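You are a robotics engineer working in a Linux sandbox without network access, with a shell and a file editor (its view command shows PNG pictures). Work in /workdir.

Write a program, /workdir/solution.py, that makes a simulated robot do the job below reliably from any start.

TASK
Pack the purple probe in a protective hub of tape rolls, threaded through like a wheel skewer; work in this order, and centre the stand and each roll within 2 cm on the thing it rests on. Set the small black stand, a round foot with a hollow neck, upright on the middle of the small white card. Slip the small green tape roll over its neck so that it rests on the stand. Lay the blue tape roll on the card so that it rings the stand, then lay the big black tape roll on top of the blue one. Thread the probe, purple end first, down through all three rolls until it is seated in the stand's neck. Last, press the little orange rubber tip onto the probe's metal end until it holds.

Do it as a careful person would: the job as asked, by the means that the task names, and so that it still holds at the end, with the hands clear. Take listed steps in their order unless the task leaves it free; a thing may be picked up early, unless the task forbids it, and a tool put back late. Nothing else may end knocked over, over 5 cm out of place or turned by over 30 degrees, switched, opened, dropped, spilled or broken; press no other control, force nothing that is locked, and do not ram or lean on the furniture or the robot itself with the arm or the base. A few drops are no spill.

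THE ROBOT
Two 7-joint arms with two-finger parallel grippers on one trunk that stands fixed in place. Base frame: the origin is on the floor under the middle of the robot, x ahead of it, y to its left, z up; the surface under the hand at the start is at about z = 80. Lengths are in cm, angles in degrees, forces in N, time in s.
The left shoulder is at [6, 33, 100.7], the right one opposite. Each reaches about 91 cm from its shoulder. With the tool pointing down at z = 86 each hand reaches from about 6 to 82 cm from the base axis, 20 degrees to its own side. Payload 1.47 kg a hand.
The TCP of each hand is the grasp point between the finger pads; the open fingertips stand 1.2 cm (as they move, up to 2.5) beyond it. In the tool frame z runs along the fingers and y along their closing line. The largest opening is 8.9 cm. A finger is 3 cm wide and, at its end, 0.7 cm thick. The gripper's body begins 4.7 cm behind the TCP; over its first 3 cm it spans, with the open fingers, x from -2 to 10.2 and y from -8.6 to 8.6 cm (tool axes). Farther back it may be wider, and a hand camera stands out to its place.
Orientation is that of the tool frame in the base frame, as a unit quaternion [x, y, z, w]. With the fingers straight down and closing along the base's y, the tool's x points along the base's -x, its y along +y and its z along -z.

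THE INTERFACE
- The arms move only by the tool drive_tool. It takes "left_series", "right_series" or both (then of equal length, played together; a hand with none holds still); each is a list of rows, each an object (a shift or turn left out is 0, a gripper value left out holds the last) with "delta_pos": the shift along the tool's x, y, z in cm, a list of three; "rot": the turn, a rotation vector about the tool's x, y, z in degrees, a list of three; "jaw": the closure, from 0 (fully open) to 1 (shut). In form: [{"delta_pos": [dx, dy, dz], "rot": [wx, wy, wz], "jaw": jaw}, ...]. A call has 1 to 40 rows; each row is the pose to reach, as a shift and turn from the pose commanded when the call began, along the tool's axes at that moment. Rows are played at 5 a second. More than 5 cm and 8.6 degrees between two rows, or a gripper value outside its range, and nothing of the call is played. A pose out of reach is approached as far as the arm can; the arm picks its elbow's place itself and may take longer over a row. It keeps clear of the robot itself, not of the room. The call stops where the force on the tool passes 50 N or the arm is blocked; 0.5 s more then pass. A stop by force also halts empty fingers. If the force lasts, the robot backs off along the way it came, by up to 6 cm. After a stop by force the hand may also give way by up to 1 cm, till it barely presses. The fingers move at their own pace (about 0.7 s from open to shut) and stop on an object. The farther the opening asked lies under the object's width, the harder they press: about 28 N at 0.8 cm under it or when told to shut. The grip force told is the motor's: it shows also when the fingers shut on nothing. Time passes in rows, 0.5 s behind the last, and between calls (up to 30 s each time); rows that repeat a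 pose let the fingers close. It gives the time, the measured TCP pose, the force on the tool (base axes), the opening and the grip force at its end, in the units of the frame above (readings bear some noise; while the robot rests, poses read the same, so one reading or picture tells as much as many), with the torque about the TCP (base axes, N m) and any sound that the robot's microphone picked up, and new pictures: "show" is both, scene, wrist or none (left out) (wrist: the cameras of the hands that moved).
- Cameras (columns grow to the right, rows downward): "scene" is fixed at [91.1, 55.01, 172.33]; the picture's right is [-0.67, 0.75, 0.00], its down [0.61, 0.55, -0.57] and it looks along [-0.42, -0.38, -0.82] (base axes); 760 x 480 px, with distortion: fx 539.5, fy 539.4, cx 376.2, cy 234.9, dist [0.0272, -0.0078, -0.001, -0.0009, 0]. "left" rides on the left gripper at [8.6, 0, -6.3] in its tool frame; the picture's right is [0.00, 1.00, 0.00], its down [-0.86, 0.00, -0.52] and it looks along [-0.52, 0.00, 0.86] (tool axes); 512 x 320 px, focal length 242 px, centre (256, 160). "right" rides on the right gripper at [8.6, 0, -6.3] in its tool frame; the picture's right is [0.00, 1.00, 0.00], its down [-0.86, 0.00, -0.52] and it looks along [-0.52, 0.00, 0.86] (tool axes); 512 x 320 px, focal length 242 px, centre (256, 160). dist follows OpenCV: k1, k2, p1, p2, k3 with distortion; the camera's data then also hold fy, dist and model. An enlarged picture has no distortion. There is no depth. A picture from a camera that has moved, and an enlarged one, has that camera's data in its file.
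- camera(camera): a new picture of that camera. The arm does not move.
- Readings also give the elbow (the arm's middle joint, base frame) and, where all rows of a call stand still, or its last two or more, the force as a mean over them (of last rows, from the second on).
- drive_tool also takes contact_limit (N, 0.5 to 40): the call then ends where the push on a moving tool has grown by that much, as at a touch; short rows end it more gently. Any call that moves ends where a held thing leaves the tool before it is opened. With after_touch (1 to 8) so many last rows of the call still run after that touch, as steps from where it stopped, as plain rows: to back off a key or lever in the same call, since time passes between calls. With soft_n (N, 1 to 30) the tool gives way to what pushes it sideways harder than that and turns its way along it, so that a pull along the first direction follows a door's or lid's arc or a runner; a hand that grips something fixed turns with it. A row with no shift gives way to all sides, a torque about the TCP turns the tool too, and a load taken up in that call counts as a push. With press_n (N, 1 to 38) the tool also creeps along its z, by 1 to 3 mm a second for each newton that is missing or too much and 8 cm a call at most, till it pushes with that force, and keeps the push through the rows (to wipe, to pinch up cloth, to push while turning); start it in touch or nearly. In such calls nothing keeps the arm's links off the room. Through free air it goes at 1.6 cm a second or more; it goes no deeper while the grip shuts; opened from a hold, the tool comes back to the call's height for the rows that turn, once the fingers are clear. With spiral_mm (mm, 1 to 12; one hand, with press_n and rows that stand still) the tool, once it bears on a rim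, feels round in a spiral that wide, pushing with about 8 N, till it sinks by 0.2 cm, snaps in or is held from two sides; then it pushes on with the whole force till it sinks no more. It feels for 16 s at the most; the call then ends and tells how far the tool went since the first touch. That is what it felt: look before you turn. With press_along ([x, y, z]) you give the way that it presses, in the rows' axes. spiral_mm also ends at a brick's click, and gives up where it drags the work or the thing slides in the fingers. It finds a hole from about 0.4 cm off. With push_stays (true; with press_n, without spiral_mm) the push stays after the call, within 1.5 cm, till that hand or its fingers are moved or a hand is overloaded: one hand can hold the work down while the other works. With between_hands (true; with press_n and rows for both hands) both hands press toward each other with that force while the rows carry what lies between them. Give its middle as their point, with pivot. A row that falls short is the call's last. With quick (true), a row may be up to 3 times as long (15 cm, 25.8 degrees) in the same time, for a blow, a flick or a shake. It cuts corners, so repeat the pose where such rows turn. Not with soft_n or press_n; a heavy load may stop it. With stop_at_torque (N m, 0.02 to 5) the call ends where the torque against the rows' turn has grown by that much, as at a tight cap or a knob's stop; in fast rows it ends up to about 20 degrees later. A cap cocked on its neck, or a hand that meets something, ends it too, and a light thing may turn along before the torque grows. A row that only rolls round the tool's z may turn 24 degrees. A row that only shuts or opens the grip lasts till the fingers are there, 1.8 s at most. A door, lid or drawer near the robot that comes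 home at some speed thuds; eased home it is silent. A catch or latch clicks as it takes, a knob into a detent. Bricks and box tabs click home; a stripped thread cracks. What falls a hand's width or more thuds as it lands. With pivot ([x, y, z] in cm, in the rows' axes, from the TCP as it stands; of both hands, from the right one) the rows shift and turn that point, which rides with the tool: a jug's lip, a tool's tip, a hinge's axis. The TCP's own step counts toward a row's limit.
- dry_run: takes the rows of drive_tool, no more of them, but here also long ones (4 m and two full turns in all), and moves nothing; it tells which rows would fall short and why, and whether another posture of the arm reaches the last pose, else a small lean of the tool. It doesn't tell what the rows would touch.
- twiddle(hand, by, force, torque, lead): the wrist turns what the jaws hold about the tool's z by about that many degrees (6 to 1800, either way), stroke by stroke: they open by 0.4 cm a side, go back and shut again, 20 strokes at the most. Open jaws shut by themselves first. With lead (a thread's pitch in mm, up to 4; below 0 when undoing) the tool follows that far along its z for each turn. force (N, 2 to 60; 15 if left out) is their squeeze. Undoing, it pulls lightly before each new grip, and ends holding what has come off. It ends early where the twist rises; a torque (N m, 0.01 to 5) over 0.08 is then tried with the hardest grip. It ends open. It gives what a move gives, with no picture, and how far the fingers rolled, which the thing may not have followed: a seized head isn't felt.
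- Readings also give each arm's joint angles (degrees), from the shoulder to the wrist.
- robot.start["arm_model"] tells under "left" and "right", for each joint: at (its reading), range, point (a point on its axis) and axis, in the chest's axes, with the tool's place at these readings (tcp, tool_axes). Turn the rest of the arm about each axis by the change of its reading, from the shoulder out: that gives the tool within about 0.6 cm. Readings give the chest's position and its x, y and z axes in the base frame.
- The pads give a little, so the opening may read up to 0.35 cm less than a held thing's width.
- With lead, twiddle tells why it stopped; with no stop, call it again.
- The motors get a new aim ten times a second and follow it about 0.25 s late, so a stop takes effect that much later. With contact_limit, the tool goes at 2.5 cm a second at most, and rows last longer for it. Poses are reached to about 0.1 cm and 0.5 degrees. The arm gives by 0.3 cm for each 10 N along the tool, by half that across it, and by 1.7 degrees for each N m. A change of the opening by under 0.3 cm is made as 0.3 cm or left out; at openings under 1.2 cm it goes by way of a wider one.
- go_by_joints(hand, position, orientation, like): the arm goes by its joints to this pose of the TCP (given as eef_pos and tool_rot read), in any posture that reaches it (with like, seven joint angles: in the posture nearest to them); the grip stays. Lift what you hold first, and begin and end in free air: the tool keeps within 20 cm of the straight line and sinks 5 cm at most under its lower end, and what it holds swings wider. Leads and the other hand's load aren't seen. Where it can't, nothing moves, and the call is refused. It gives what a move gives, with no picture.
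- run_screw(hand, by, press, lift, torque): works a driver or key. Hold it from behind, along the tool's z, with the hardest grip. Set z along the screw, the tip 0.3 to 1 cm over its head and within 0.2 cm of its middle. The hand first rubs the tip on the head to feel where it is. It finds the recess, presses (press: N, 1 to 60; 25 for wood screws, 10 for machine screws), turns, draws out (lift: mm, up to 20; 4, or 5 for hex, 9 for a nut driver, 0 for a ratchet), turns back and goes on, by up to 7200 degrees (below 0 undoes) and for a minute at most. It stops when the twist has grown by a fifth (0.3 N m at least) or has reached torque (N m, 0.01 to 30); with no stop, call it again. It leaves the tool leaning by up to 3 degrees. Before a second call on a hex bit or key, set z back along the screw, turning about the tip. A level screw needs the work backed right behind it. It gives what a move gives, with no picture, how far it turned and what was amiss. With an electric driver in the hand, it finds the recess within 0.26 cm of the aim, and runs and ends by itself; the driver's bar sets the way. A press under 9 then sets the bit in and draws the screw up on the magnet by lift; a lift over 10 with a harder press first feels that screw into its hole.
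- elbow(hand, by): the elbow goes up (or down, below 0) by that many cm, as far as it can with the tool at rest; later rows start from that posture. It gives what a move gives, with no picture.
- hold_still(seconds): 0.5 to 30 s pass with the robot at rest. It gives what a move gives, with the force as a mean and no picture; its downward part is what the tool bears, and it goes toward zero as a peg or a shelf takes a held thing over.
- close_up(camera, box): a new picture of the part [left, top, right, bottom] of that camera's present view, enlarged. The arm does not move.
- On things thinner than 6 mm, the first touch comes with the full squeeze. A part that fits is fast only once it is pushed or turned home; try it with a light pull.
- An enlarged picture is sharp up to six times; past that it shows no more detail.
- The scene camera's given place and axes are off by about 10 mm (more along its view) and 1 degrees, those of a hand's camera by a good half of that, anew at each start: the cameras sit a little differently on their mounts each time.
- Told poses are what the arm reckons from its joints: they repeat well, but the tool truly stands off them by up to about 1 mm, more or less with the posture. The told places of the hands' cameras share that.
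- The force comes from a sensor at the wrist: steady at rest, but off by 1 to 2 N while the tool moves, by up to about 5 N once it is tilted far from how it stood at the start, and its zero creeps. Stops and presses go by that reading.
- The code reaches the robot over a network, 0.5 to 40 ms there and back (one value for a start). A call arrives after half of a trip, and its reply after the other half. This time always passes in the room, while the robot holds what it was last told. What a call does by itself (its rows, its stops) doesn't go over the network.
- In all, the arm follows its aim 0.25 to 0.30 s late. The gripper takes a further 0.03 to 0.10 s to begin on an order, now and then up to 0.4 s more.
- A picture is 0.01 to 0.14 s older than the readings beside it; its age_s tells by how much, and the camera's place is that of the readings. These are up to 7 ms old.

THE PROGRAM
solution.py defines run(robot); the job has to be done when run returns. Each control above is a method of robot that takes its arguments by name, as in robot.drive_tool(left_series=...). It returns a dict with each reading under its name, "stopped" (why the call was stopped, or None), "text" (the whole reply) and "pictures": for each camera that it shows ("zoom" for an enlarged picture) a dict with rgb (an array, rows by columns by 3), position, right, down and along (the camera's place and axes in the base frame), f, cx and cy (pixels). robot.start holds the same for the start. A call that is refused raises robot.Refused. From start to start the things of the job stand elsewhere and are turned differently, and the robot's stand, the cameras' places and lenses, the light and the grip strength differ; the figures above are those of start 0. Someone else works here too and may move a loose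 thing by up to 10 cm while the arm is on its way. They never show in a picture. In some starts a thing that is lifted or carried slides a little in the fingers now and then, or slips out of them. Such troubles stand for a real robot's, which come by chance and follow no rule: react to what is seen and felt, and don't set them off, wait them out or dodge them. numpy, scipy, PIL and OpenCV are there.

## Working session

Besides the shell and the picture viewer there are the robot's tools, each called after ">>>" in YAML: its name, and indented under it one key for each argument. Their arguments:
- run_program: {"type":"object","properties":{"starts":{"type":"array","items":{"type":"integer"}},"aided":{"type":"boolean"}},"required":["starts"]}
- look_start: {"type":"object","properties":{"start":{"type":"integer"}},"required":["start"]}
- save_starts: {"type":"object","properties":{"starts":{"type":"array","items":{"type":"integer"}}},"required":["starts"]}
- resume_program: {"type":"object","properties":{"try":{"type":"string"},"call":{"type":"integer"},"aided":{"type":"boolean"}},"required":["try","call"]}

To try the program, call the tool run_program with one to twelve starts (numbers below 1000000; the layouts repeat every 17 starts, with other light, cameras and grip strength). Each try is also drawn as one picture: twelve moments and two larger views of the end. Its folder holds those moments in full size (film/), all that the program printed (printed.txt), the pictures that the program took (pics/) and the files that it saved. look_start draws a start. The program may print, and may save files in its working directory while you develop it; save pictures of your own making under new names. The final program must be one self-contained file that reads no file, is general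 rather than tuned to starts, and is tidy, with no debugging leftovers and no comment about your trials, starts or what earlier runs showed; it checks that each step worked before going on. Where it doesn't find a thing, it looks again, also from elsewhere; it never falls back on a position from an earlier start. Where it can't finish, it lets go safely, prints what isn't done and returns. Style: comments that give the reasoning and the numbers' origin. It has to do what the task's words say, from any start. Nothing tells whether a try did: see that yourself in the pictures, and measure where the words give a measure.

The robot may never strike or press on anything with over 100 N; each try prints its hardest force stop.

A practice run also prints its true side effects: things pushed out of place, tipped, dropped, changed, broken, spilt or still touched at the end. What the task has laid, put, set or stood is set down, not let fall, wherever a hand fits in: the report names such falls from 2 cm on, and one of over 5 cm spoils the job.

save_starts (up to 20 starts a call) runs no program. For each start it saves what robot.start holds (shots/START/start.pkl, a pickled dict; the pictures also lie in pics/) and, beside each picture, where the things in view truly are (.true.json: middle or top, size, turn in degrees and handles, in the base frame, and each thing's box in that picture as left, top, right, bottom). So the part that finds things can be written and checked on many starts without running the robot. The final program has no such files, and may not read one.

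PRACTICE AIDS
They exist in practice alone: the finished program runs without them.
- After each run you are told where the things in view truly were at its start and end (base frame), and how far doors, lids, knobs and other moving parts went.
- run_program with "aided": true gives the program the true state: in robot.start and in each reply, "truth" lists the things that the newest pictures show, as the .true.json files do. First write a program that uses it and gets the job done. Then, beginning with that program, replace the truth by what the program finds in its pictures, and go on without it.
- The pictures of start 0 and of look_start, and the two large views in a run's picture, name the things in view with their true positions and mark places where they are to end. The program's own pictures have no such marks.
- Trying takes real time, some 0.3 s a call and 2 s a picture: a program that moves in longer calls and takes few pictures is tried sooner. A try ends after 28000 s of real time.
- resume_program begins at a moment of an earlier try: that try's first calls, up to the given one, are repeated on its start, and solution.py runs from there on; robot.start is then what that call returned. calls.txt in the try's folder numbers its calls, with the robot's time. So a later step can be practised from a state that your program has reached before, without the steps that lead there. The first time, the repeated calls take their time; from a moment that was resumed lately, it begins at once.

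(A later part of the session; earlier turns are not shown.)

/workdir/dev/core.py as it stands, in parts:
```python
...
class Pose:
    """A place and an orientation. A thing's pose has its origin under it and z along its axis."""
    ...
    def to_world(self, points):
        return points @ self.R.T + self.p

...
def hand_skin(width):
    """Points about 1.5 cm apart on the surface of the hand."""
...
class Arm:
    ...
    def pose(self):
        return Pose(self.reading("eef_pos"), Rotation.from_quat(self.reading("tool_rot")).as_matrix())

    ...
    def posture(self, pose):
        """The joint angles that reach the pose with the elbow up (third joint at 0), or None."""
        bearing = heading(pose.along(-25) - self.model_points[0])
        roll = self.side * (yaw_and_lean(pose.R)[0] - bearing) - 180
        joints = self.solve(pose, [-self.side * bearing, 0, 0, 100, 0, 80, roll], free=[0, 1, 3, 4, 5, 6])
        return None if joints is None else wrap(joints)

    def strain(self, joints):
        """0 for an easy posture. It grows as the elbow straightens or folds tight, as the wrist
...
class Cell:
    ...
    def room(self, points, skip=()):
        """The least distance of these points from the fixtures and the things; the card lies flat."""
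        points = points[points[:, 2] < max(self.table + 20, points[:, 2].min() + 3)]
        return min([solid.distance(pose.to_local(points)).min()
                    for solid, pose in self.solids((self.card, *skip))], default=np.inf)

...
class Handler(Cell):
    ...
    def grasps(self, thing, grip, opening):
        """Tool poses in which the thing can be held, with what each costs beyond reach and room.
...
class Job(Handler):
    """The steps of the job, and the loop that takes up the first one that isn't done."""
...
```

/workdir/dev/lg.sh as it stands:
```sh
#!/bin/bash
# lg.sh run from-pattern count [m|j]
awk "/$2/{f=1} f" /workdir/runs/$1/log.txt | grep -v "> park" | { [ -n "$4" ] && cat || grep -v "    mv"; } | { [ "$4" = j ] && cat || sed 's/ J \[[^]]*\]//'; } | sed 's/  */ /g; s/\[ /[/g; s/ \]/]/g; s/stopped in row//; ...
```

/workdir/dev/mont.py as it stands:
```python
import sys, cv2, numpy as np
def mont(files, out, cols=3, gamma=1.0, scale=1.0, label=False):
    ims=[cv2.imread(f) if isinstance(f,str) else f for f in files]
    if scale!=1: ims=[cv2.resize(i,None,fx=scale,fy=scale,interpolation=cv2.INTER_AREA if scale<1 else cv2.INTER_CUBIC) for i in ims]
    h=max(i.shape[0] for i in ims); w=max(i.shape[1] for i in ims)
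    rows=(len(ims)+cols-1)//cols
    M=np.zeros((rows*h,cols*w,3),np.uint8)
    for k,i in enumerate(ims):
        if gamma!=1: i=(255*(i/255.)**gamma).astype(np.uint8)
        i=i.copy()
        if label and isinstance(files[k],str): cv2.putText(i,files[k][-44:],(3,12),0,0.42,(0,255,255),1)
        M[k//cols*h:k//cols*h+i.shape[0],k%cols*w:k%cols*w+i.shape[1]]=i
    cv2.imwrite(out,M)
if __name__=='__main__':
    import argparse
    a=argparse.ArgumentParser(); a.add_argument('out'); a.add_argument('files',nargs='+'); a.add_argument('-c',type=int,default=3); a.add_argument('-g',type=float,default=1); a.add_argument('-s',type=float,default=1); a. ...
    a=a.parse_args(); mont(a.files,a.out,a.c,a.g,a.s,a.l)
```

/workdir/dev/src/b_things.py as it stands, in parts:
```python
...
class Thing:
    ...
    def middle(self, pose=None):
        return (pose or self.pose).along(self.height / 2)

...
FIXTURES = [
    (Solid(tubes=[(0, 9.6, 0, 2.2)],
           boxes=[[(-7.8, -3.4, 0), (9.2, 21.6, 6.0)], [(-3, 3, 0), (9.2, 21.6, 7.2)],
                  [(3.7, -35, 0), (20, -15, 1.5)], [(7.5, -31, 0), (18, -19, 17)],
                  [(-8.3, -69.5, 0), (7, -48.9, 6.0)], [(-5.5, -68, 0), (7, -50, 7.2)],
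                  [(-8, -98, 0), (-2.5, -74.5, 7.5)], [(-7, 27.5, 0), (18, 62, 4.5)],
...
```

>>> run_program:
  starts: [13,17,20,21,22,24,26,29]
  aided: true

```text
start 13: the program ran to its end; ended at 299 s after 168 calls; force stops 0; side effects: none; picture: runs/022_start13/film.png
truly, at the start (base frame, cm): probe stand middle [71.5, -0.3, 82.7], turned 135.0 degrees; test log card middle [53.0, -4.8, 80.0], turned 51.0 degrees; insulating tape middle [57.2, 11.3, 80.9], turned -84.0 degrees; masking tape middle [57.5, 42.7, 81.2], turned 77.0 degrees; duct tape middle [56.7, -39.1, 82.4], turned -18.0 degrees; touch probe middle [45.6, -20.0, 80.8], turned -90.0 degrees; probe stand well top [71.5, -0.3, 80.8], turned 135.0 degrees; rubber tip middle [63.0, -12.0, 81.1], turned -90.0 degrees; plus jog button middle [69.2, 27.3, 85.6], slid to -0.0 (shut 0.0, open 0.4); minus jog button middle [69.2, 31.3, 85.6], slid to -0.0 (shut 0.0, open 0.4); meter switch middle [71.3, -26.7, 85.7], turned to 60.0 degrees (shut 0.0, open 60.0); stop knob middle [74.3, 24.9, 87.9], slid to 0.0 (shut 0.0, open 0.8); log button middle [68.7, -33.5, 85.2], slid to -0.0 (shut 0.0, open 0.4); sweep button middle [69.2, 35.7, 85.6], slid to -0.0 (shut 0.0, open 0.4); tare button middle [72.5, -31.3, 85.2], slid to -0.0 (shut 0.0, open 0.4); home button middle [69.2, 39.7, 85.6], slid to -0.0 (shut 0.0, open 0.4)
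truly, at the end (base frame, cm): probe stand middle [53.3, -4.8, 82.8], turned 132.0 degrees; test log card middle [53.0, -4.8, 80.0], turned 51.0 degrees; insulating tape middle [53.4, -4.7, 82.3], turned -84.0 degrees; masking tape middle [53.1, -4.7, 81.3], turned 66.0 degrees; duct tape middle [53.7, -4.8, 85.0], turned -15.0 degrees; touch probe middle [53.5, -4.8, 87.3], turned -40.0 degrees; probe stand well top [53.3, -4.8, 80.9], turned 132.0 degrees
truly, parts that move: plus jog button slides from 0 (shut) to 4 (open) mm: -0 at the start, -0 to -0 on the way, -0 at the end; minus jog button slides from 0 (shut) to 4 (open) mm: -0 at the start, -0 to -0 on the way, -0 at the end; meter switch turns from 0 (shut) to 60 (open) degrees: 60 at the start, 60 to 60 on the way, 60 at the end; stop knob slides from 0 (shut) to 8 (open) mm: 0 at the start, 0 to 0 on the way, 0 at the end; log button slides from 0 (shut) to 4 (open) mm: -0 at the start, -0 to -0 on the way, -0 at the end; sweep button slides from 0 (shut) to 4 (open) mm: -0 at the start, -0 to -0 on the way, -0 at the end; tare button slides from 0 (shut) to 4 (open) mm: -0 at the start, -0 to -0 on the way, -0 at the end; home button slides from 0 (shut) to 4 (open) mm: -0 at the start, -0 to -0 on the way, -0 at the end
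set the stand on the card: done
slip the green roll over its neck: done
lay the blue roll round the stand: done
lay the black roll on the blue one: done
seat the probe in the neck: done
go 0 twist IN 0.97 tilt 4.0
press the rubber tip onto the probe: done
All steps are done.

start 17: the program ran to its end; ended at 306 s after 171 calls; force stops 0; side effects: none; picture: runs/022_start17/film.png
truly, at the start (base frame, cm): probe stand middle [69.8, 9.5, 82.7], turned -131.0 degrees; test log card middle [55.7, 7.7, 80.0], turned 77.0 degrees; insulating tape middle [49.7, 24.5, 80.9], turned 8.0 degrees; masking tape middle [60.2, 51.9, 81.2], turned -163.0 degrees; duct tape middle [45.9, -38.3, 82.4], turned 58.0 degrees; touch probe middle [45.6, -10.0, 80.8], turned -90.0 degrees; probe stand well top [69.8, 9.5, 80.8], turned -131.0 degrees; rubber tip middle [63.0, -2.0, 81.1], turned -90.0 degrees; plus jog button middle [69.2, 37.3, 85.6], slid to -0.0 (shut 0.0, open 0.4); minus jog button middle [69.2, 41.3, 85.6], slid to -0.0 (shut 0.0, open 0.4); stop knob middle [74.3, 34.9, 87.9], slid to 0.0 (shut 0.0, open 0.8); meter switch middle [71.3, -16.7, 85.7], turned to 60.0 degrees (shut 0.0, open 60.0); log button middle [68.7, -23.5, 85.2], slid to -0.0 (shut 0.0, open 0.4); sweep button middle [69.2, 45.7, 85.6], slid to -0.0 (shut 0.0, open 0.4); tare button middle [72.5, -21.3, 85.2], slid to -0.0 (shut 0.0, open 0.4); home button middle [69.2, 49.7, 85.6], slid to -0.0 (shut 0.0, open 0.4)
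truly, at the end (base frame, cm): probe stand middle [55.8, 7.7, 82.8], turned -127.0 degrees; test log card middle [55.7, 7.7, 80.0], turned 77.0 degrees; insulating tape middle [56.1, 7.6, 82.3], turned 0.0 degrees; masking tape middle [55.5, 7.7, 81.3], turned -161.0 degrees; duct tape middle [56.2, 8.0, 85.0], turned 60.0 degrees; touch probe middle [55.6, 7.8, 87.3], turned -53.0 degrees; probe stand well top [55.8, 7.7, 80.9], turned -127.0 degrees
truly, parts that move: plus jog button slides from 0 (shut) to 4 (open) mm: -0 at the start, -0 to -0 on the way, -0 at the end; minus jog button slides from 0 (shut) to 4 (open) mm: -0 at the start, -0 to -0 on the way, -0 at the end; stop knob slides from 0 (shut) to 8 (open) mm: 0 at the start, 0 to 0 on the way, 0 at the end; meter switch turns from 0 (shut) to 60 (open) degrees: 60 at the start, 60 to 60 on the way, 60 at the end; log button slides from 0 (shut) to 4 (open) mm: -0 at the start, -0 to -0 on the way, -0 at the end; sweep button slides from 0 (shut) to 4 (open) mm: -0 at the start, -0 to -0 on the way, -0 at the end; tare button slides from 0 (shut) to 4 (open) mm: -0 at the start, -0 to -0 on the way, -0 at the end; home button slides from 0 (shut) to 4 (open) mm: -0 at the start, -0 to -0 on the way, -0 at the end
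set the stand on the card: done
slip the green roll over its neck: done
lay the blue roll round the stand: done
lay the black roll on the blue one: done
seat the probe in the neck: done
go 0 twist IN 1.18 tilt 5.0
press the rubber tip onto the probe: done
All steps are done.

start 20: the program ran to its end; ended at 410 s after 223 calls; force stops 0; side effects: none; picture: runs/022_start20/film.png
truly, at the start (base frame, cm): probe stand middle [61.9, 7.3, 82.7], turned 26.0 degrees; test log card middle [39.9, -3.5, 80.0], turned 28.0 degrees; insulating tape middle [38.7, 9.3, 80.9], turned 133.0 degrees; masking tape middle [54.2, 35.9, 81.2], turned 4.0 degrees; duct tape middle [43.7, -39.3, 82.4], turned -167.0 degrees; touch probe middle [40.6, -15.0, 80.8], turned -90.0 degrees; probe stand well top [61.9, 7.3, 80.8], turned 26.0 degrees; plus jog button middle [64.2, 32.3, 85.6], slid to -0.0 (shut 0.0, open 0.4); minus jog button middle [64.2, 36.3, 85.6], slid to -0.0 (shut 0.0, open 0.4); stop knob middle [69.3, 29.9, 87.9], slid to 0.0 (shut 0.0, open 0.8); rubber tip middle [58.0, -7.0, 81.1], turned -90.0 degrees; sweep button middle [64.2, 40.7, 85.6], slid to -0.0 (shut 0.0, open 0.4); log button middle [63.7, -28.5, 85.2], slid to -0.0 (shut 0.0, open 0.4); meter switch middle [66.3, -21.7, 85.7], turned to 60.0 degrees (shut 0.0, open 60.0); home button middle [64.2, 44.7, 85.6], slid to -0.0 (shut 0.0, open 0.4); speed dial middle [68.9, 42.3, 86.1], turned to 40.0 degrees (shut -40.0, open 40.0)
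truly, at the end (base frame, cm): probe stand middle [40.1, -3.7, 82.8], turned 29.0 degrees; test log card middle [39.9, -3.5, 80.0], turned 28.0 degrees; insulating tape middle [40.2, -4.0, 82.3], turned 133.0 degrees; masking tape middle [39.9, -3.4, 81.3], turned 1.0 degrees; duct tape middle [40.1, -3.4, 85.0], turned -175.0 degrees; touch probe middle [40.1, -3.9, 87.3], turned -30.0 degrees; go button middle [64.2, 48.7, 85.6], slid to -0.0 (shut 0.0, open 0.4); home button middle [64.2, 44.7, 85.6], slid to -0.0 (shut 0.0, open 0.4); sweep button middle [64.2, 40.7, 85.6], slid to -0.0 (shut 0.0, open 0.4); minus jog button middle [64.2, 36.3, 85.6], slid to -0.0 (shut 0.0, open 0.4); plus jog button middle [64.2, 32.3, 85.6], slid to -0.0 (shut 0.0, open 0.4); weight block middle [64.0, -51.9, 80.8], turned -90.0 degrees; unit dial middle [66.3, -35.3, 85.7], turned to -40.0 degrees (shut -40.0, open 40.0); drive switch middle [68.9, 48.3, 86.1], turned to 60.0 degrees (shut 0.0, open 60.0); speed dial middle [68.9, 42.3, 86.1], turned to 40.0 degrees (shut -40.0, open 40.0)
truly, parts that move: plus jog button slides from 0 (shut) to 4 (open) mm: -0 at the start, -0 to -0 on the way, -0 at the end; minus jog button slides from 0 (shut) to 4 (open) mm: -0 at the start, -0 to -0 on the way, -0 at the end; stop knob slides from 0 (shut) to 8 (open) mm: 0 at the start, 0 to 0 on the way, 0 at the end; sweep button slides from 0 (shut) to 4 (open) mm: -0 at the start, -0 to -0 on the way, -0 at the end; log button slides from 0 (shut) to 4 (open) mm: -0 at the start, -0 to -0 on the way, -0 at the end; meter switch turns from 0 (shut) to 60 (open) degrees: 60 at the start, 60 to 60 on the way, 60 at the end; home button slides from 0 (shut) to 4 (open) mm: -0 at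 the start, -0 to -0 on the way, -0 at the end; speed dial turns from -40 (shut) to 40 (open) degrees: 40 at the start, 40 to 40 on the way, 40 at the end
the stand slipped out of the fingers; trying again
set the stand on the card: done
slip the green roll over its neck: done
lay the blue roll round the stand: done
lay the black roll on the blue one: done
seat the probe in the neck: done
go 0 spiral no 0.15 tilt 3.4
go 1 twist no -0.02 tilt 2.4
go 2 spiral no 0.11 tilt 1.6
go 3 twist no -0.07 tilt 0.5
go 4 spiral IN 0.86 tilt 1.1
press the rubber tip onto the probe: done
All steps are done.

start 21: the program ran to its end; ended at 385 s after 212 calls; force stops 0; side effects: none; picture: runs/022_start21/film.png
truly, at the start (base frame, cm): probe stand middle [63.0, 12.7, 82.7], turned -65.0 degrees; test log card middle [46.6, 4.4, 80.0], turned 108.0 degrees; insulating tape middle [55.6, 28.4, 80.9], turned -40.0 degrees; masking tape middle [49.6, 43.9, 81.2], turned -132.0 degrees; duct tape middle [48.5, -19.3, 82.4], turned -82.0 degrees; touch probe middle [40.6, -10.0, 80.8], turned -90.0 degrees; probe stand well top [63.0, 12.7, 80.8], turned -65.0 degrees; rubber tip middle [58.0, -2.0, 81.1], turned -90.0 degrees; plus jog button middle [64.2, 37.3, 85.6], slid to -0.0 (shut 0.0, open 0.4); meter switch middle [66.3, -16.7, 85.7], turned to 60.0 degrees (shut 0.0, open 60.0); minus jog button middle [64.2, 41.3, 85.6], slid to -0.0 (shut 0.0, open 0.4); log button middle [63.7, -23.5, 85.2], slid to -0.0 (shut 0.0, open 0.4); stop knob middle [69.3, 34.9, 87.9], slid to 0.0 (shut 0.0, open 0.8); sweep button middle [64.2, 45.7, 85.6], slid to -0.0 (shut 0.0, open 0.4); tare button middle [67.5, -21.3, 85.2], slid to -0.0 (shut 0.0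, open 0.4); home button middle [64.2, 49.7, 85.6], slid to -0.0 (shut 0.0, open 0.4)
truly, at the end (base frame, cm): probe stand middle [46.6, 4.4, 82.8], turned -63.0 degrees; test log card middle [46.6, 4.4, 80.0], turned 107.0 degrees; insulating tape middle [46.4, 4.1, 82.3], turned -45.0 degrees; masking tape middle [46.6, 4.2, 81.3], turned -112.0 degrees; duct tape middle [46.6, 4.4, 85.0], turned -79.0 degrees; touch probe middle [46.6, 4.3, 87.3], turned -49.0 degrees; probe stand well top [46.6, 4.4, 80.9], turned -63.0 degrees; home button middle [64.2, 49.7, 85.6], slid to -0.0 (shut 0.0, open 0.4); sweep button middle [64.2, 45.7, 85.6], slid to -0.0 (shut 0.0, open 0.4); go button middle [64.2, 53.7, 85.6], slid to -0.0 (shut 0.0, open 0.4); minus jog button middle [64.2, 41.3, 85.6], slid to -0.0 (shut 0.0, open 0.4); plus jog button middle [64.2, 37.3, 85.6], slid to -0.0 (shut 0.0, open 0.4); 500 g test weight middle [63.5, -60.0, 83.1], turned -90.0 degrees; weight block middle [64.0, -46.9, 80.8], turned -90.0 degrees; speed dial middle [68.9, 47.3, 86.1], turned to 40.0 degrees (shut -40.0, open 40.0); drive switch middle [68.9, 53.3, 86.1], turned to 60.0 degrees (shut 0.0, open 60.0)
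truly, parts that move: plus jog button slides from 0 (shut) to 4 (open) mm: -0 at the start, -0 to -0 on the way, -0 at the end; meter switch turns from 0 (shut) to 60 (open) degrees: 60 at the start, 60 to 60 on the way, 60 at the end; minus jog button slides from 0 (shut) to 4 (open) mm: -0 at the start, -0 to -0 on the way, -0 at the end; log button slides from 0 (shut) to 4 (open) mm: -0 at the start, -0 to -0 on the way, -0 at the end; stop knob slides from 0 (shut) to 8 (open) mm: 0 at the start, 0 to 0 on the way, 0 at the end; sweep button slides from 0 (shut) to 4 (open) mm: -0 at the start, -0 to -0 on the way, -0 at the end; tare button slides from 0 (shut) to 4 (open) mm: -0 at the start, -0 to -0 on the way, -0 at the end; home button slides from 0 (shut) to 4 (open) mm: -0 at the start, -0 to -0 on the way, -0 at the end
set the stand on the card: done
slip the green roll over its neck: done
the blue roll slipped out of the fingers; trying again
lay the blue roll round the stand: not yet
lay the black roll on the blue one: done
seat the probe in the neck: done
go 0 spiral no 0.03 tilt 1.3
go 1 twist no 0.02 tilt 1.4
go 2 spiral IN 0.90 tilt 1.5
press the rubber tip onto the probe: done
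All steps are done.

start 22: the program ran to its end; ended at 320 s after 180 calls; force stops 0; side effects: none; picture: runs/022_start22/film.png
truly, at the start (base frame, cm): probe stand middle [69.5, -1.4, 82.7], turned 80.0 degrees; test log card middle [51.6, 3.2, 80.0], turned -73.0 degrees; insulating tape middle [62.0, 26.2, 80.9], turned 18.0 degrees; masking tape middle [47.5, 18.0, 81.2], turned -102.0 degrees; duct tape middle [47.7, -31.5, 82.4], turned -128.0 degrees; touch probe middle [45.6, -20.0, 80.8], turned -90.0 degrees; probe stand well top [69.5, -1.4, 80.8], turned 80.0 degrees; plus jog button middle [69.2, 27.3, 85.6], slid to -0.0 (shut 0.0, open 0.4); minus jog button middle [69.2, 31.3, 85.6], slid to -0.0 (shut 0.0, open 0.4); sweep button middle [69.2, 35.7, 85.6], slid to -0.0 (shut 0.0, open 0.4); stop knob middle [74.3, 24.9, 87.9], slid to 0.0 (shut 0.0, open 0.8); home button middle [69.2, 39.7, 85.6], slid to -0.0 (shut 0.0, open 0.4); rubber tip middle [63.0, -12.0, 81.1], turned -90.0 degrees; go button middle [69.2, 43.7, 85.6], slid to -0.0 (shut 0.0, open 0.4); speed dial middle [73.9, 37.3, 86.1], turned to 40.0 degrees (shut -40.0, open 40.0); angle dial middle [78.1, 30.7, 86.1], turned to 120.0 degrees (shut -120.0, open 120.0)
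truly, at the end (base frame, cm): probe stand middle [51.6, 3.2, 82.8], turned 79.0 degrees; test log card middle [51.6, 3.2, 80.0], turned -73.0 degrees; insulating tape middle [51.9, 3.0, 82.3], turned 31.0 degrees; masking tape middle [51.4, 3.3, 81.3], turned -102.0 degrees; duct tape middle [51.4, 3.3, 85.0], turned -121.0 degrees; touch probe middle [51.7, 3.1, 87.3], turned -36.0 degrees
truly, parts that move: plus jog button slides from 0 (shut) to 4 (open) mm: -0 at the start, -0 to -0 on the way, -0 at the end; minus jog button slides from 0 (shut) to 4 (open) mm: -0 at the start, -0 to -0 on the way, -0 at the end; sweep button slides from 0 (shut) to 4 (open) mm: -0 at the start, -0 to -0 on the way, -0 at the end; stop knob slides from 0 (shut) to 8 (open) mm: 0 at the start, 0 to 0 on the way, 0 at the end; home button slides from 0 (shut) to 4 (open) mm: -0 at the start, -0 to -0 on the way, -0 at the end; go button slides from 0 (shut) to 4 (open) mm: -0 at the start, -0 to -0 on the way, -0 at the end; speed dial turns from -40 (shut) to 40 (open) degrees: 40 at the start, 40 to 40 on the way, 40 at the end; angle dial turns from -120 (shut) to 120 (open) degrees: 120 at the start, 120 to 120 on the way, 120 at the end
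set the stand on the card: done
slip the green roll over its neck: done
lay the blue roll round the stand: done
lay the black roll on the blue one: done
seat the probe in the neck: done
go 0 spiral no 0.08 tilt 0.6
go 1 twist no 0.05 tilt 1.2
go 2 in at once
press the rubber tip onto the probe: done
All steps are done.

start 24: the program ran to its end; ended at 300 s after 169 calls; force stops 0; side effects: none; picture: runs/022_start24/film.png
truly, at the start (base frame, cm): probe stand middle [62.0, 6.7, 82.7], turned 70.0 degrees; test log card middle [41.4, -2.7, 80.0], turned -73.0 degrees; insulating tape middle [46.2, 16.0, 80.9], turned -137.0 degrees; masking tape middle [44.0, 35.7, 81.2], turned 147.0 degrees; duct tape middle [50.1, -46.1, 82.4], turned -144.0 degrees; touch probe middle [40.6, -20.0, 80.8], turned -90.0 degrees; probe stand well top [62.0, 6.7, 80.8], turned 70.0 degrees; plus jog button middle [64.2, 27.3, 85.6], slid to -0.0 (shut 0.0, open 0.4); minus jog button middle [64.2, 31.3, 85.6], slid to -0.0 (shut 0.0, open 0.4); stop knob middle [69.3, 24.9, 87.9], slid to 0.0 (shut 0.0, open 0.8); rubber tip middle [58.0, -12.0, 81.1], turned -90.0 degrees; sweep button middle [64.2, 35.7, 85.6], slid to -0.0 (shut 0.0, open 0.4); home button middle [64.2, 39.7, 85.6], slid to -0.0 (shut 0.0, open 0.4); speed dial middle [68.9, 37.3, 86.1], turned to 40.0 degrees (shut -40.0, open 40.0); angle dial middle [73.1, 30.7, 86.1], turned to 120.0 degrees (shut -120.0, open 120.0); go button middle [64.2, 43.7, 85.6], slid to -0.0 (shut 0.0, open 0.4)
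truly, at the end (base frame, cm): probe stand middle [41.5, -3.0, 82.8], turned 74.0 degrees; test log card middle [41.4, -2.7, 80.0], turned -73.0 degrees; insulating tape middle [41.8, -3.1, 82.3], turned -135.0 degrees; masking tape middle [41.2, -2.8, 81.3], turned 145.0 degrees; duct tape middle [41.9, -2.8, 85.0], turned -142.0 degrees; touch probe middle [41.5, -3.1, 87.3], turned -56.0 degrees; probe stand well top [41.5, -3.0, 80.9], turned 74.0 degrees; go button middle [64.2, 43.7, 85.6], slid to -0.0 (shut 0.0, open 0.4); home button middle [64.2, 39.7, 85.6], slid to -0.0 (shut 0.0, open 0.4); sweep button middle [64.2, 35.7, 85.6], slid to -0.0 (shut 0.0, open 0.4); 20 g test weight middle [64.0, -51.3, 81.9], turned -90.0 degrees; 50 g test weight middle [64.0, -54.1, 82.2], turned -90.0 degrees; log button middle [63.7, -33.5, 85.2], slid to -0.0 (shut 0.0, open 0.4); unit dial middle [66.3, -40.3, 85.7], turned to -40.0 degrees (shut -40.0, open 40.0); 100 g test weight middle [64.0, -57.5, 82.6], turned -90.0 degrees; minus jog button middle [64.2, 31.3, 85.6], slid to -0.0 (shut 0.0, open 0.4)
truly, parts that move: plus jog button slides from 0 (shut) to 4 (open) mm: -0 at the start, -0 to -0 on the way, -0 at the end; minus jog button slides from 0 (shut) to 4 (open) mm: -0 at the start, -0 to -0 on the way, -0 at the end; stop knob slides from 0 (shut) to 8 (open) mm: 0 at the start, 0 to 0 on the way, 0 at the end; sweep button slides from 0 (shut) to 4 (open) mm: -0 at the start, -0 to -0 on the way, -0 at the end; home button slides from 0 (shut) to 4 (open) mm: -0 at the start, -0 to -0 on the way, -0 at the end; speed dial turns from -40 (shut) to 40 (open) degrees: 40 at the start, 40 to 40 on the way, 40 at the end; angle dial turns from -120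 (shut) to 120 (open) degrees: 120 at the start, 120 to 120 on the way, 120 at the end; go button slides from 0 (shut) to 4 (open) mm: -0 at the start, -0 to -0 on the way, -0 at the end
set the stand on the card: done
slip the green roll over its neck: done
lay the blue roll round the stand: done
lay the black roll on the blue one: done
seat the probe in the neck: done
go 0 spiral no 0.21 tilt 5.4
go 1 in at once
press the rubber tip onto the probe: done
All steps are done.

start 26: the program ran to its end; ended at 403 s after 209 calls; force stops 0; side effects: none; picture: runs/022_start26/film.png
truly, at the start (base frame, cm): probe stand middle [66.8, 2.8, 82.7], turned -78.0 degrees; test log card middle [44.8, 9.9, 80.0], turned 121.0 degrees; insulating tape middle [53.6, 37.5, 80.9], turned -33.0 degrees; masking tape middle [38.4, 48.5, 81.2], turned 101.0 degrees; duct tape middle [50.0, -43.6, 82.4], turned 119.0 degrees; touch probe middle [40.6, -15.0, 80.8], turned -90.0 degrees; probe stand well top [66.8, 2.8, 80.8], turned -78.0 degrees; rubber tip middle [58.0, -7.0, 81.1], turned -90.0 degrees; meter switch middle [66.3, -21.7, 85.7], turned to 60.0 degrees (shut 0.0, open 60.0); log button middle [63.7, -28.5, 85.2], slid to -0.0 (shut 0.0, open 0.4); tare button middle [67.5, -26.3, 85.2], slid to -0.0 (shut 0.0, open 0.4); white bar middle [82.2, 5.0, 95.0], turned -90.0 degrees; turntable middle [80.4, 5.0, 90.9], turned to 90.0 degrees (shut 0.0, open 90.0); clear button middle [67.5, -30.7, 85.2], slid to -0.0 (shut 0.0, open 0.4); force plate middle [82.2, 5.0, 93.7], slid to -0.0 (shut 0.0, open 0.0); unit dial middle [66.3, -35.3, 85.7], turned to -40.0 degrees (shut -40.0, open 40.0)
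truly, at the end (base frame, cm): probe stand middle [44.9, 9.8, 82.8], turned -69.0 degrees; test log card middle [44.8, 9.9, 80.0], turned 121.0 degrees; insulating tape middle [44.9, 9.9, 82.3], turned -87.0 degrees; masking tape middle [44.5, 9.8, 81.3], turned 102.0 degrees; duct tape middle [44.8, 9.8, 85.0], turned 114.0 degrees; touch probe middle [45.0, 9.7, 87.3], turned -44.0 degrees; go button middle [64.2, 48.7, 85.6], slid to -0.0 (shut 0.0, open 0.4); home button middle [64.2, 44.7, 85.6], slid to -0.0 (shut 0.0, open 0.4); sweep button middle [64.2, 40.7, 85.6], slid to -0.0 (shut 0.0, open 0.4); minus jog button middle [64.2, 36.3, 85.6], slid to -0.0 (shut 0.0, open 0.4); 100 g test weight middle [64.0, -52.5, 82.6], turned -90.0 degrees; 50 g test weight middle [64.0, -49.1, 82.2], turned -90.0 degrees; 20 g test weight middle [64.0, -46.3, 81.9], turned -90.0 degrees; 200 g test weight middle [64.0, -56.5, 83.1], turned -90.0 degrees; rubber tip middle [45.0, 9.7, 93.8], turned -77.0 degrees; weight block middle [64.0, -51.9, 80.8], turned -90.0 degrees
truly, parts that move: meter switch turns from 0 (shut) to 60 (open) degrees: 60 at the start, 60 to 60 on the way, 60 at the end; log button slides from 0 (shut) to 4 (open) mm: -0 at the start, -0 to -0 on the way, -0 at the end; tare button slides from 0 (shut) to 4 (open) mm: -0 at the start, -0 to -0 on the way, -0 at the end; turntable turns from 0 (shut) to 90 (open) degrees: 90 at the start, 90 to 90 on the way, 90 at the end; clear button slides from 0 (shut) to 4 (open) mm: -0 at the start, -0 to -0 on the way, -0 at the end; force plate slides from 0 (shut) to 0 (open) mm: -0 at the start, -0 to -0 on the way, -0 at the end; unit dial turns from -40 (shut) to 40 (open) degrees: -40 at the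 start, -40 to -40 on the way, -40 at the end; plus jog button slides from 0 (shut) to 4 (open) mm: -0 at the start, -0 to -0 on the way, -0 at the end
set the stand on the card: done
slip the green roll over its neck: done
lay the blue roll round the stand: done
lay the black roll on the blue one: done
seat the probe in the neck: done
go 0 spiral no 0.18 tilt 0.7
go 1 twist no -0.01 tilt 1.3
go 2 spiral no 0.13 tilt 2.9
go 3 twist IN 0.80 tilt 1.1
press the rubber tip onto the probe: done
All steps are done.

start 29: the program ran to its end; ended at 601 s after 339 calls; force stops 0; side effects: none; picture: runs/022_start29/film.png
truly, at the start (base frame, cm): probe stand middle [67.3, 3.0, 82.7], turned -66.0 degrees; test log card middle [49.8, 12.8, 80.0], turned -133.0 degrees; insulating tape middle [65.0, 15.6, 80.9], turned -103.0 degrees; masking tape middle [53.7, 50.0, 81.2], turned 68.0 degrees; duct tape middle [54.4, -41.6, 82.4], turned -105.0 degrees; touch probe middle [50.6, -15.0, 80.8], turned -90.0 degrees; probe stand well top [67.3, 3.0, 80.8], turned -66.0 degrees; rubber tip middle [68.0, -7.0, 81.1], turned -90.0 degrees; log button middle [73.7, -28.5, 85.2], slid to -0.0 (shut 0.0, open 0.4); meter switch middle [76.3, -21.7, 85.7], turned to 60.0 degrees (shut 0.0, open 60.0); tare button middle [77.5, -26.3, 85.2], slid to -0.0 (shut 0.0, open 0.4); clear button middle [77.5, -30.7, 85.2], slid to -0.0 (shut 0.0, open 0.4); unit dial middle [76.3, -35.3, 85.7], turned to -40.0 degrees (shut -40.0, open 40.0)
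truly, at the end (base frame, cm): probe stand middle [49.6, 12.8, 82.8], turned -70.0 degrees; test log card middle [49.7, 12.8, 80.0], turned -133.0 degrees; insulating tape middle [54.0, -15.4, 80.9], turned -115.0 degrees; masking tape middle [48.0, 32.7, 81.2], turned 74.0 degrees; duct tape middle [62.9, -3.3, 82.4], turned -116.0 degrees; touch probe middle [48.1, -9.4, 80.8], turned -29.0 degrees; probe stand well top [49.6, 12.8, 80.9], turned -70.0 degrees
truly, parts that move: log button slides from 0 (shut) to 4 (open) mm: -0 at the start, -0 to -0 on the way, -0 at the end; meter switch turns from 0 (shut) to 60 (open) degrees: 60 at the start, 60 to 60 on the way, 60 at the end; tare button slides from 0 (shut) to 4 (open) mm: -0 at the start, -0 to -0 on the way, -0 at the end; clear button slides from 0 (shut) to 4 (open) mm: -0 at the start, -0 to -0 on the way, -0 at the end; unit dial turns from -40 (shut) to 40 (open) degrees: -40 at the start, -40 to -40 on the way, -40 at the end; plus jog button slides from 0 (shut) to 4 (open) mm: -0 at the start, -0 to -0 on the way, -0 at the end; stop knob slides from 0 (shut) to 8 (open) mm: 0 at the start, 0 to 0 on the way, 0 at the end; minus jog button slides from 0 (shut) to 4 (open) mm: -0 at the start, -0 to -0 on the way, -0 at the end
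set the stand on the card: done
slip the green roll over its neck: done
lay the blue roll round the stand: done
lay the black roll on the blue one: done
seat the probe in the neck: done
the rubber tip slipped out of the fingers; trying again
Stopped: no hand gets at the rubber tip.
Not done: slip the green roll over its neck; lay the blue roll round the stand; lay the black roll on the blue one; seat the probe in the neck; press the rubber tip onto the probe.
```

View /workdir/runs/022_start13/film.png

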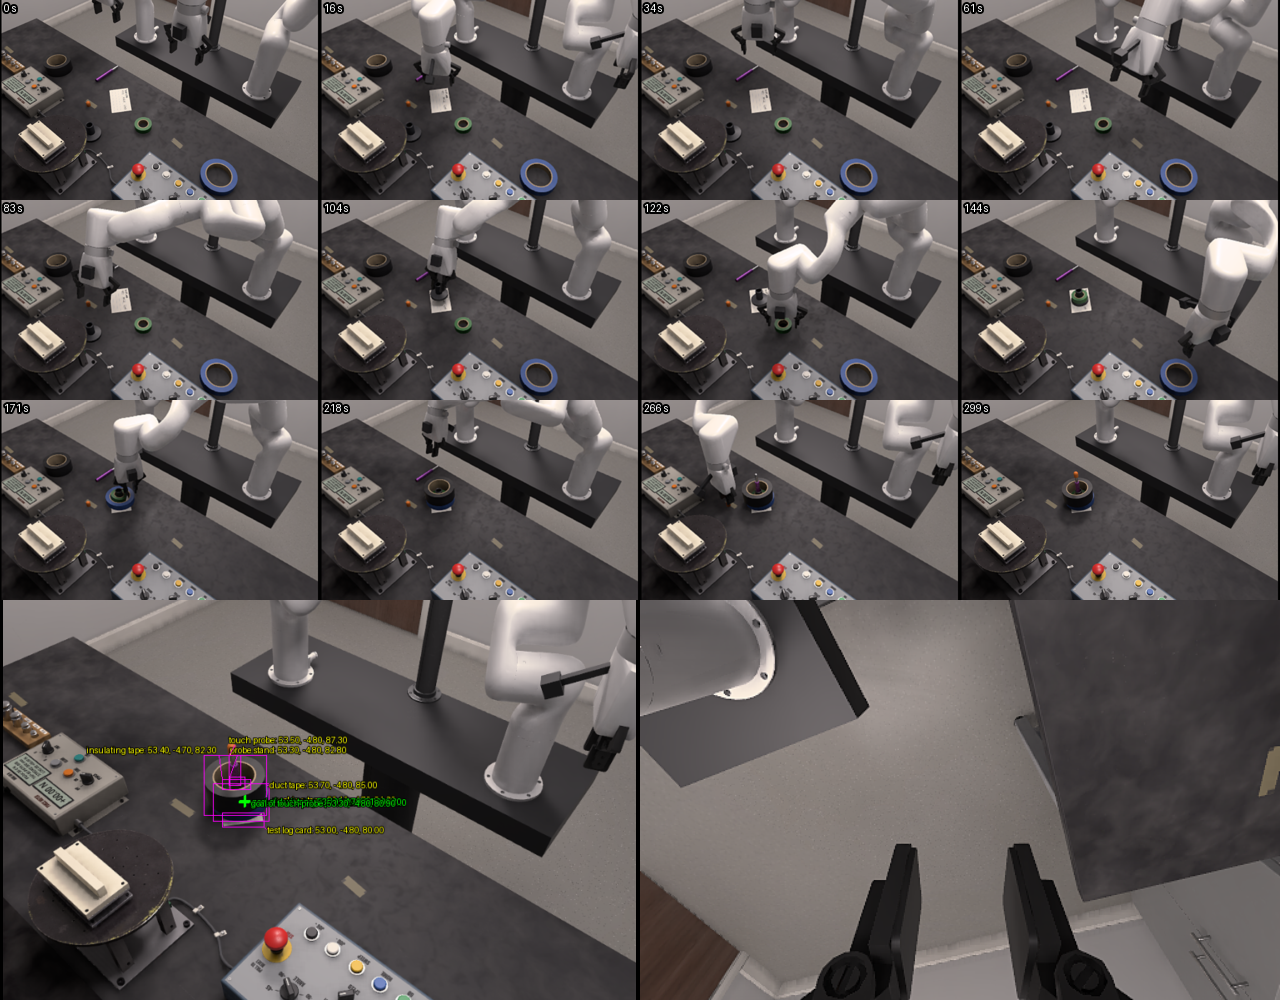

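```bash
cd /workdir; dev/lg.sh 022_start29 "pick rubber" 110
```

```text
c138 > pick rubber tip 
c138 > plan_grasp rubber tip 
c138 grasp right [67.76 -7.09 82.79] -112.98222407530561 [-0. -0. -0.] 1.45 3.5 cpu 2.4
c143 v53 confirm rubber tip q 1.00 [68.09 -6.94 81.07] tilt 0.0 ERR [0.09 0.06 -0.03] ttilt 0
c143 v53 confirm rubber tip q 1.00 [68.08 -6.97 81.02] tilt 0.8 ERR [0.08 0.03 -0.08] ttilt 0
c145 v54 confirm rubber tip q 1.00 [68.11 -6.99 81.08] tilt 0.0 ERR [0.11 0.01 -0.02] ttilt 0
c145 v54 confirm rubber tip q 1.00 [68.12 -6.96 81.12] tilt 0.4 ERR [0.12 0.04 0.02] ttilt 0
c145 > grab right rubber tip 
c148 -> True
c148 > press_on right 
c148 > plan_yaw right 
c148 -> 240
c150 < press_on RAISED Setback('the rubber tip slipped out of the fingers')
c150 > search rubber tip
c155 > examine rubber tip 
c170 v65 examine rubber tip q 0.97 [51.46 1.9 80.86] tilt 94.0 ERR [-0.14 -0.1 0.06] ttilt 90
c170 v65 examine rubber tip q 0.99 [51.46 1.89 80.88] tilt 89.6 ERR [-0.14 -0.11 0.08] ttilt 90
c170 v65 examine rubber tip q 0.76 [51.46 1.58 80.88] tilt 84.1 ERR [-0.14 -0.42 0.08] ttilt 90
c170 v65 examine rubber tip q 0.76 [51.46 1.57 80.88] tilt 83.6 ERR [-0.14 -0.43 0.08] ttilt 90
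c170 agree 1.00
c170 agree 1.00
c170 agree 0.80
c170 agree 0.80
c170 -> True
c170 > pick rubber tip 
c170 > plan_grasp rubber tip 
c170 < plan_grasp RAISED NoRoom('there is no room for the hand')
c170 < pick RAISED NoRoom('there is no room for the hand')
c170 > set_aside rubber tip
c170 > pick rubber tip
c170 > plan_grasp rubber tip 
c170 < plan_grasp RAISED NoRoom('there is no room for the hand')
c170 < pick RAISED NoRoom('there is no room for the hand')
c170 > set_aside probe 
c170 > pick probe
c170 > plan_grasp probe 
c170 grasp left [50.14 13.64 89.53] 55.453034971774855 [-0. 65. 0.] 8.1 4.0 cpu 3.7
c175 v66 confirm probe q 0.82 [49.49 12.55 87.26] tilt 0.0 ERR [-0.21 -0.25 -0.04] ttilt 0
c175 v66 confirm probe q 0.80 [49.49 12.55 87.26] tilt 0.0 ERR [-0.21 -0.25 -0.04] ttilt 0
c175 v66 confirm probe q 0.82 [49.49 12.55 87.26] tilt 0.0 ERR [-0.21 -0.25 -0.04] ttilt 0
c175 v66 confirm probe q 0.84 [49.49 12.55 87.26] tilt 0.0 ERR [-0.21 -0.25 -0.04] ttilt 0
c175 v66 confirm probe q 0.81 [49.49 12.55 87.26] tilt 0.0 ERR [-0.21 -0.25 -0.04] ttilt 0
c175 v66 confirm probe q 0.83 [49.49 12.55 87.26] tilt 0.0 ERR [-0.21 -0.25 -0.04] ttilt 0
c175 v66 confirm probe q 0.81 [49.49 12.55 87.26] tilt 0.0 ERR [-0.21 -0.25 -0.04] ttilt 0
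c175 v66 confirm probe q 0.90 [49.37 12.47 87.17] tilt 1.4 ERR [-0.33 -0.33 -0.13] ttilt 0
c177 v67 confirm probe q 0.81 [49.51 12.59 87.26] tilt 0.0 ERR [-0.19 -0.21 -0.04] ttilt 0
c177 v67 confirm probe q 0.78 [49.51 12.59 87.26] tilt 0.0 ERR [-0.19 -0.21 -0.04] ttilt 0
c177 v67 confirm probe q 0.80 [49.51 12.59 87.26] tilt 0.0 ERR [-0.19 -0.21 -0.04] ttilt 0
c177 v67 confirm probe q 0.81 [49.51 12.59 87.26] tilt 0.0 ERR [-0.19 -0.21 -0.04] ttilt 0
c177 v67 confirm probe q 0.79 [49.51 12.59 87.26] tilt 0.0 ERR [-0.19 -0.21 -0.04] ttilt 0
c177 v67 confirm probe q 0.80 [49.51 12.59 87.26] tilt 0.0 ERR [-0.19 -0.21 -0.04] ttilt 0
c177 v67 confirm probe q 0.80 [49.51 12.59 87.26] tilt 0.0 ERR [-0.19 -0.21 -0.04] ttilt 0
c177 v67 confirm probe q 0.89 [49.46 12.62 87.34] tilt 1.4 ERR [-0.24 -0.18 0.04] ttilt 0
c177 > grab left probe 
c180 -> True
c181 > put_down left
c183 > release left
c185 > search probe
c189 > examine probe 
c205 v78 examine probe q 0.83 [48.17 -9.37 80.76] tilt 89.8 ERR [0.07 0.03 -0.04] ttilt 90
c205 v78 examine probe q 0.83 [48.17 -9.37 80.76] tilt 89.9 ERR [0.07 0.03 -0.04] ttilt 90
c205 v78 examine probe q 0.69 [48.66 -8.5 80.76] tilt 89.9 ERR [0.56 0.9 -0.04] ttilt 90
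c205 v78 examine probe q 0.69 [49.95 -6.16 80.77] tilt 90.2 ERR [1.85 3.24 -0.03] ttilt 90
c205 agree 0.87
c205 agree 0.87
c205 agree 0.75
c205 agree 0.71
c205 -> True
c205 > set_aside rubber tip 
c205 > pick rubber tip
c205 > search rubber tip
c209 > examine rubber tip 
c226 v89 examine rubber tip q 0.99 [51.44 1.9 80.81] tilt 86.6 ERR [-0.16 -0.1 0.01] ttilt 90
c226 v89 examine rubber tip q 0.98 [51.44 1.9 80.82] tilt 86.3 ERR [-0.16 -0.1 0.02] ttilt 90
c226 v89 examine rubber tip q 0.76 [51.43 1.63 80.8] tilt 81.6 ERR [-0.17 -0.37 -0.] ttilt 90
c226 v89 examine rubber tip q 0.74 [51.44 1.63 80.79] tilt 80.4 ERR [-0.16 -0.37 -0.01] ttilt 90
c226 agree 1.00
c226 agree 1.00
c226 agree 0.81
c226 agree 0.81
c226 -> True
c226 > plan_grasp rubber tip 
c226 < plan_grasp RAISED NoRoom('there is no room for the hand')
c226 < pick RAISED NoRoom('there is no room for the hand')
c226 > set_aside black roll 
c226 > pick black roll
c226 > plan_grasp black roll 
c226 grasp left [48.56 17.31 87.4] -166.8196429593439 [-0. 0. -0.] 3.45 4.2 cpu 4.3
c229 v90 confirm black roll q 0.98 [49.91 13.17 84.99] tilt 0.0 ERR [-0.09 -0.03 -0.01] ttilt 0
c229 v90 confirm black roll q 0.98 [49.89 13.15 84.95] tilt 0.3 ERR [-0.11 -0.05 -0.05] ttilt 0
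c231 v91 confirm black roll q 0.93 [49.92 13.18 84.97] tilt 0.0 ERR [-0.08 -0.02 -0.03] ttilt 0
c231 v91 confirm black roll q 0.95 [49.9 13.17 84.96] tilt 0.3 ERR [-0.1 -0.03 -0.04] ttilt 0
c231 > grab left black roll 
c234 -> True
c234 > put_down left
c236 > release left
c238 > search black roll
c244 v93 confirm black roll q 0.98 [63.07 -3.3 82.44] tilt 0.0 ERR [0.17 0. 0.04] ttilt 0
c244 v93 confirm black roll q 0.99 [63.07 -3.29 82.52] tilt 0.2 ERR [0.17 0.01 0.12] ttilt 0
c244 > set_aside rubber tip 
c244 > pick rubber tip
c244 > search rubber tip
c247 > examine rubber tip 
c264 v104 examine rubber tip q 0.97 [51.45 1.89 80.82] tilt 86.8 ERR [-0.15 -0.11 0.02] ttilt 90
c264 v104 examine rubber tip q 0.97 [51.45 1.89 80.82] tilt 86.7 ERR [-0.15 -0.11 0.02] ttilt 90
c264 v104 examine rubber tip q 0.77 [51.45 1.62 80.81] tilt 84.9 ERR [-0.15 -0.38 0.01] ttilt 90
c264 v104 examine rubber tip q 0.79 [51.45 1.62 80.82] tilt 83.7 ERR [-0.15 -0.38 0.02] ttilt 90
c264 agree 1.00
c264 agree 1.00
c264 agree 0.79
```

```bash
cd /workdir/dev; ls ../runs/022_start29/state*; cat > t_state.py <<'EOF'
from tools import *
def state(run,call):
    class R: start=pickle.load(open('/workdir/runs/%s/start.pkl'%run,'rb'))
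    job=Job(R); d=pickle.load(open('/workdir/runs/%s/state_c%03d.pkl'%(run,call),'rb')); Q=lambda t: None if t is None else Pose(*t)
    job.reply=d['reply']; job.table=d['table']; job.knob=d['knob']; job.fixtures=[(so,po+d['knob']) for so,po in FIXTURES]
    for t,p in zip(job.things,d['things']): t.pose=Q(p)
    for a,(m,l,g,k) in zip(job.arms,d['arms']): a.mount,a.in_hand,a.load=Q(m),Q(g),{t.name:t for t in job.things}.get(l); a.grip=a.load.grips[k] if a.load else None
    return job
np.set_printoptions(suppress=True,precision=2,linewidth=200)
EOF
python3 - <<'EOF'
from t_state import *
job=state('022_start29',170); t=job.tip
print(job.table,t.pose.p,t.pose.axis,t.middle())
for grip in t.grips:
  for opening in (grip.opening,grip.width+1):
    g=list(job.grasps(t,grip,opening)); skin=hand_skin(opening)
    print(grip.tilts,opening,len(g))
    for tool,c in g: print('  ',tool.p,tool.axis,'%.2f'%c,'room %.2f'%job.room(tool.to_world(skin),[t]),'low %.2f'%(tool.to_world(skin)[:,2].min()-job.table),[round(a.strain(a.posture(tool)),1) for a in job.arms])
EOF
```

```text
../runs/022_start29/state_c049.pkl
../runs/022_start29/state_c058.pkl
../runs/022_start29/state_c066.pkl
../runs/022_start29/state_c074.pkl
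../runs/022_start29/state_c083.pkl
../runs/022_start29/state_c091.pkl
../runs/022_start29/state_c100.pkl
../runs/022_start29/state_c110.pkl
../runs/022_start29/state_c119.pkl
../runs/022_start29/state_c129.pkl
../runs/022_start29/state_c138.pkl
../runs/022_start29/state_c148.pkl
../runs/022_start29/state_c170.pkl
../runs/022_start29/state_c205.pkl
../runs/022_start29/state_c226.pkl
../runs/022_start29/state_c244.pkl
../runs/022_start29/state_c264.pkl
../runs/022_start29/state_c281.pkl
../runs/022_start29/state_c301.pkl
../runs/022_start29/state_c318.pkl
79.99577191150567 [51.46  0.82 80.93] [ 0.    1.   -0.07] [51.46  1.9  80.86]
(0, -15, -25) 3.5 3
   [51.47  3.86 82.44] [-0.   -0.93 -0.36] 1.97 room -0.98 low -0.03 [0.9, inf]
   [51.73  3.95 82.74] [-0.06 -0.93 -0.35] 2.96 room -0.97 low 0.09 [0.3, inf]
   [51.2   3.95 82.74] [ 0.05 -0.93 -0.35] 2.96 room -0.94 low 0.09 [1.7, inf]
(0, -15, -25) 2.55 3
   [51.47  3.86 82.44] [-0.   -0.93 -0.36] 1.97 room -0.98 low -0.03 [0.9, inf]
   [51.72  3.93 82.68] [-0.06 -0.93 -0.35] 2.74 room -0.97 low 0.02 [0.3, inf]
   [51.21  3.93 82.68] [ 0.05 -0.93 -0.35] 2.74 room -0.97 low 0.02 [1.7, inf]
(65, 57) 3.5 6
   [51.14  1.7  83.35] [ 0.12 -0.48 -0.87] 2.32 room -0.96 low 0.22 [0.1, 0.0]
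   [51.13  2.04 83.34] [ 0.11 -0.6  -0.79] 2.52 room -0.91 low 0.21 [0.0, 0.0]
   [51.46  1.84 83.06] [-0.   -0.49 -0.87] 1.34 room -0.94 low 0.22 [0.0, 0.0]
   [51.46  2.13 83.05] [-0.  -0.6 -0.8] 1.57 room -0.96 low 0.21 [0.0, 0.0]
   [51.79  1.7  83.35] [-0.12 -0.48 -0.87] 2.32 room -0.81 low 0.22 [0.0, 0.0]
   [51.79  2.04 83.34] [-0.11 -0.6  -0.79] 2.52 room -0.82 low 0.21 [0.0, 0.2]
(65, 57) 2.55 6
   [51.14  1.72 83.29] [ 0.12 -0.48 -0.87] 2.10 room -0.97 low 0.17 [0.1, 0.0]
   [51.14  2.06 83.28] [ 0.11 -0.6  -0.79] 2.31 room -0.92 low 0.17 [0.0, 0.0]
   [51.46  1.84 83.06] [-0.   -0.49 -0.87] 1.34 room -0.94 low 0.17 [0.0, 0.0]
   [51.46  2.13 83.05] [-0.  -0.6 -0.8] 1.57 room -0.96 low 0.17 [0.0, 0.0]
   [51.78  1.72 83.29] [-0.12 -0.48 -0.87] 2.10 room -0.79 low 0.17 [0.0, 0.0]
   [51.78  2.05 83.28] [-0.11 -0.6  -0.79] 2.31 room -0.84 low 0.17 [0.0, 0.2]
```

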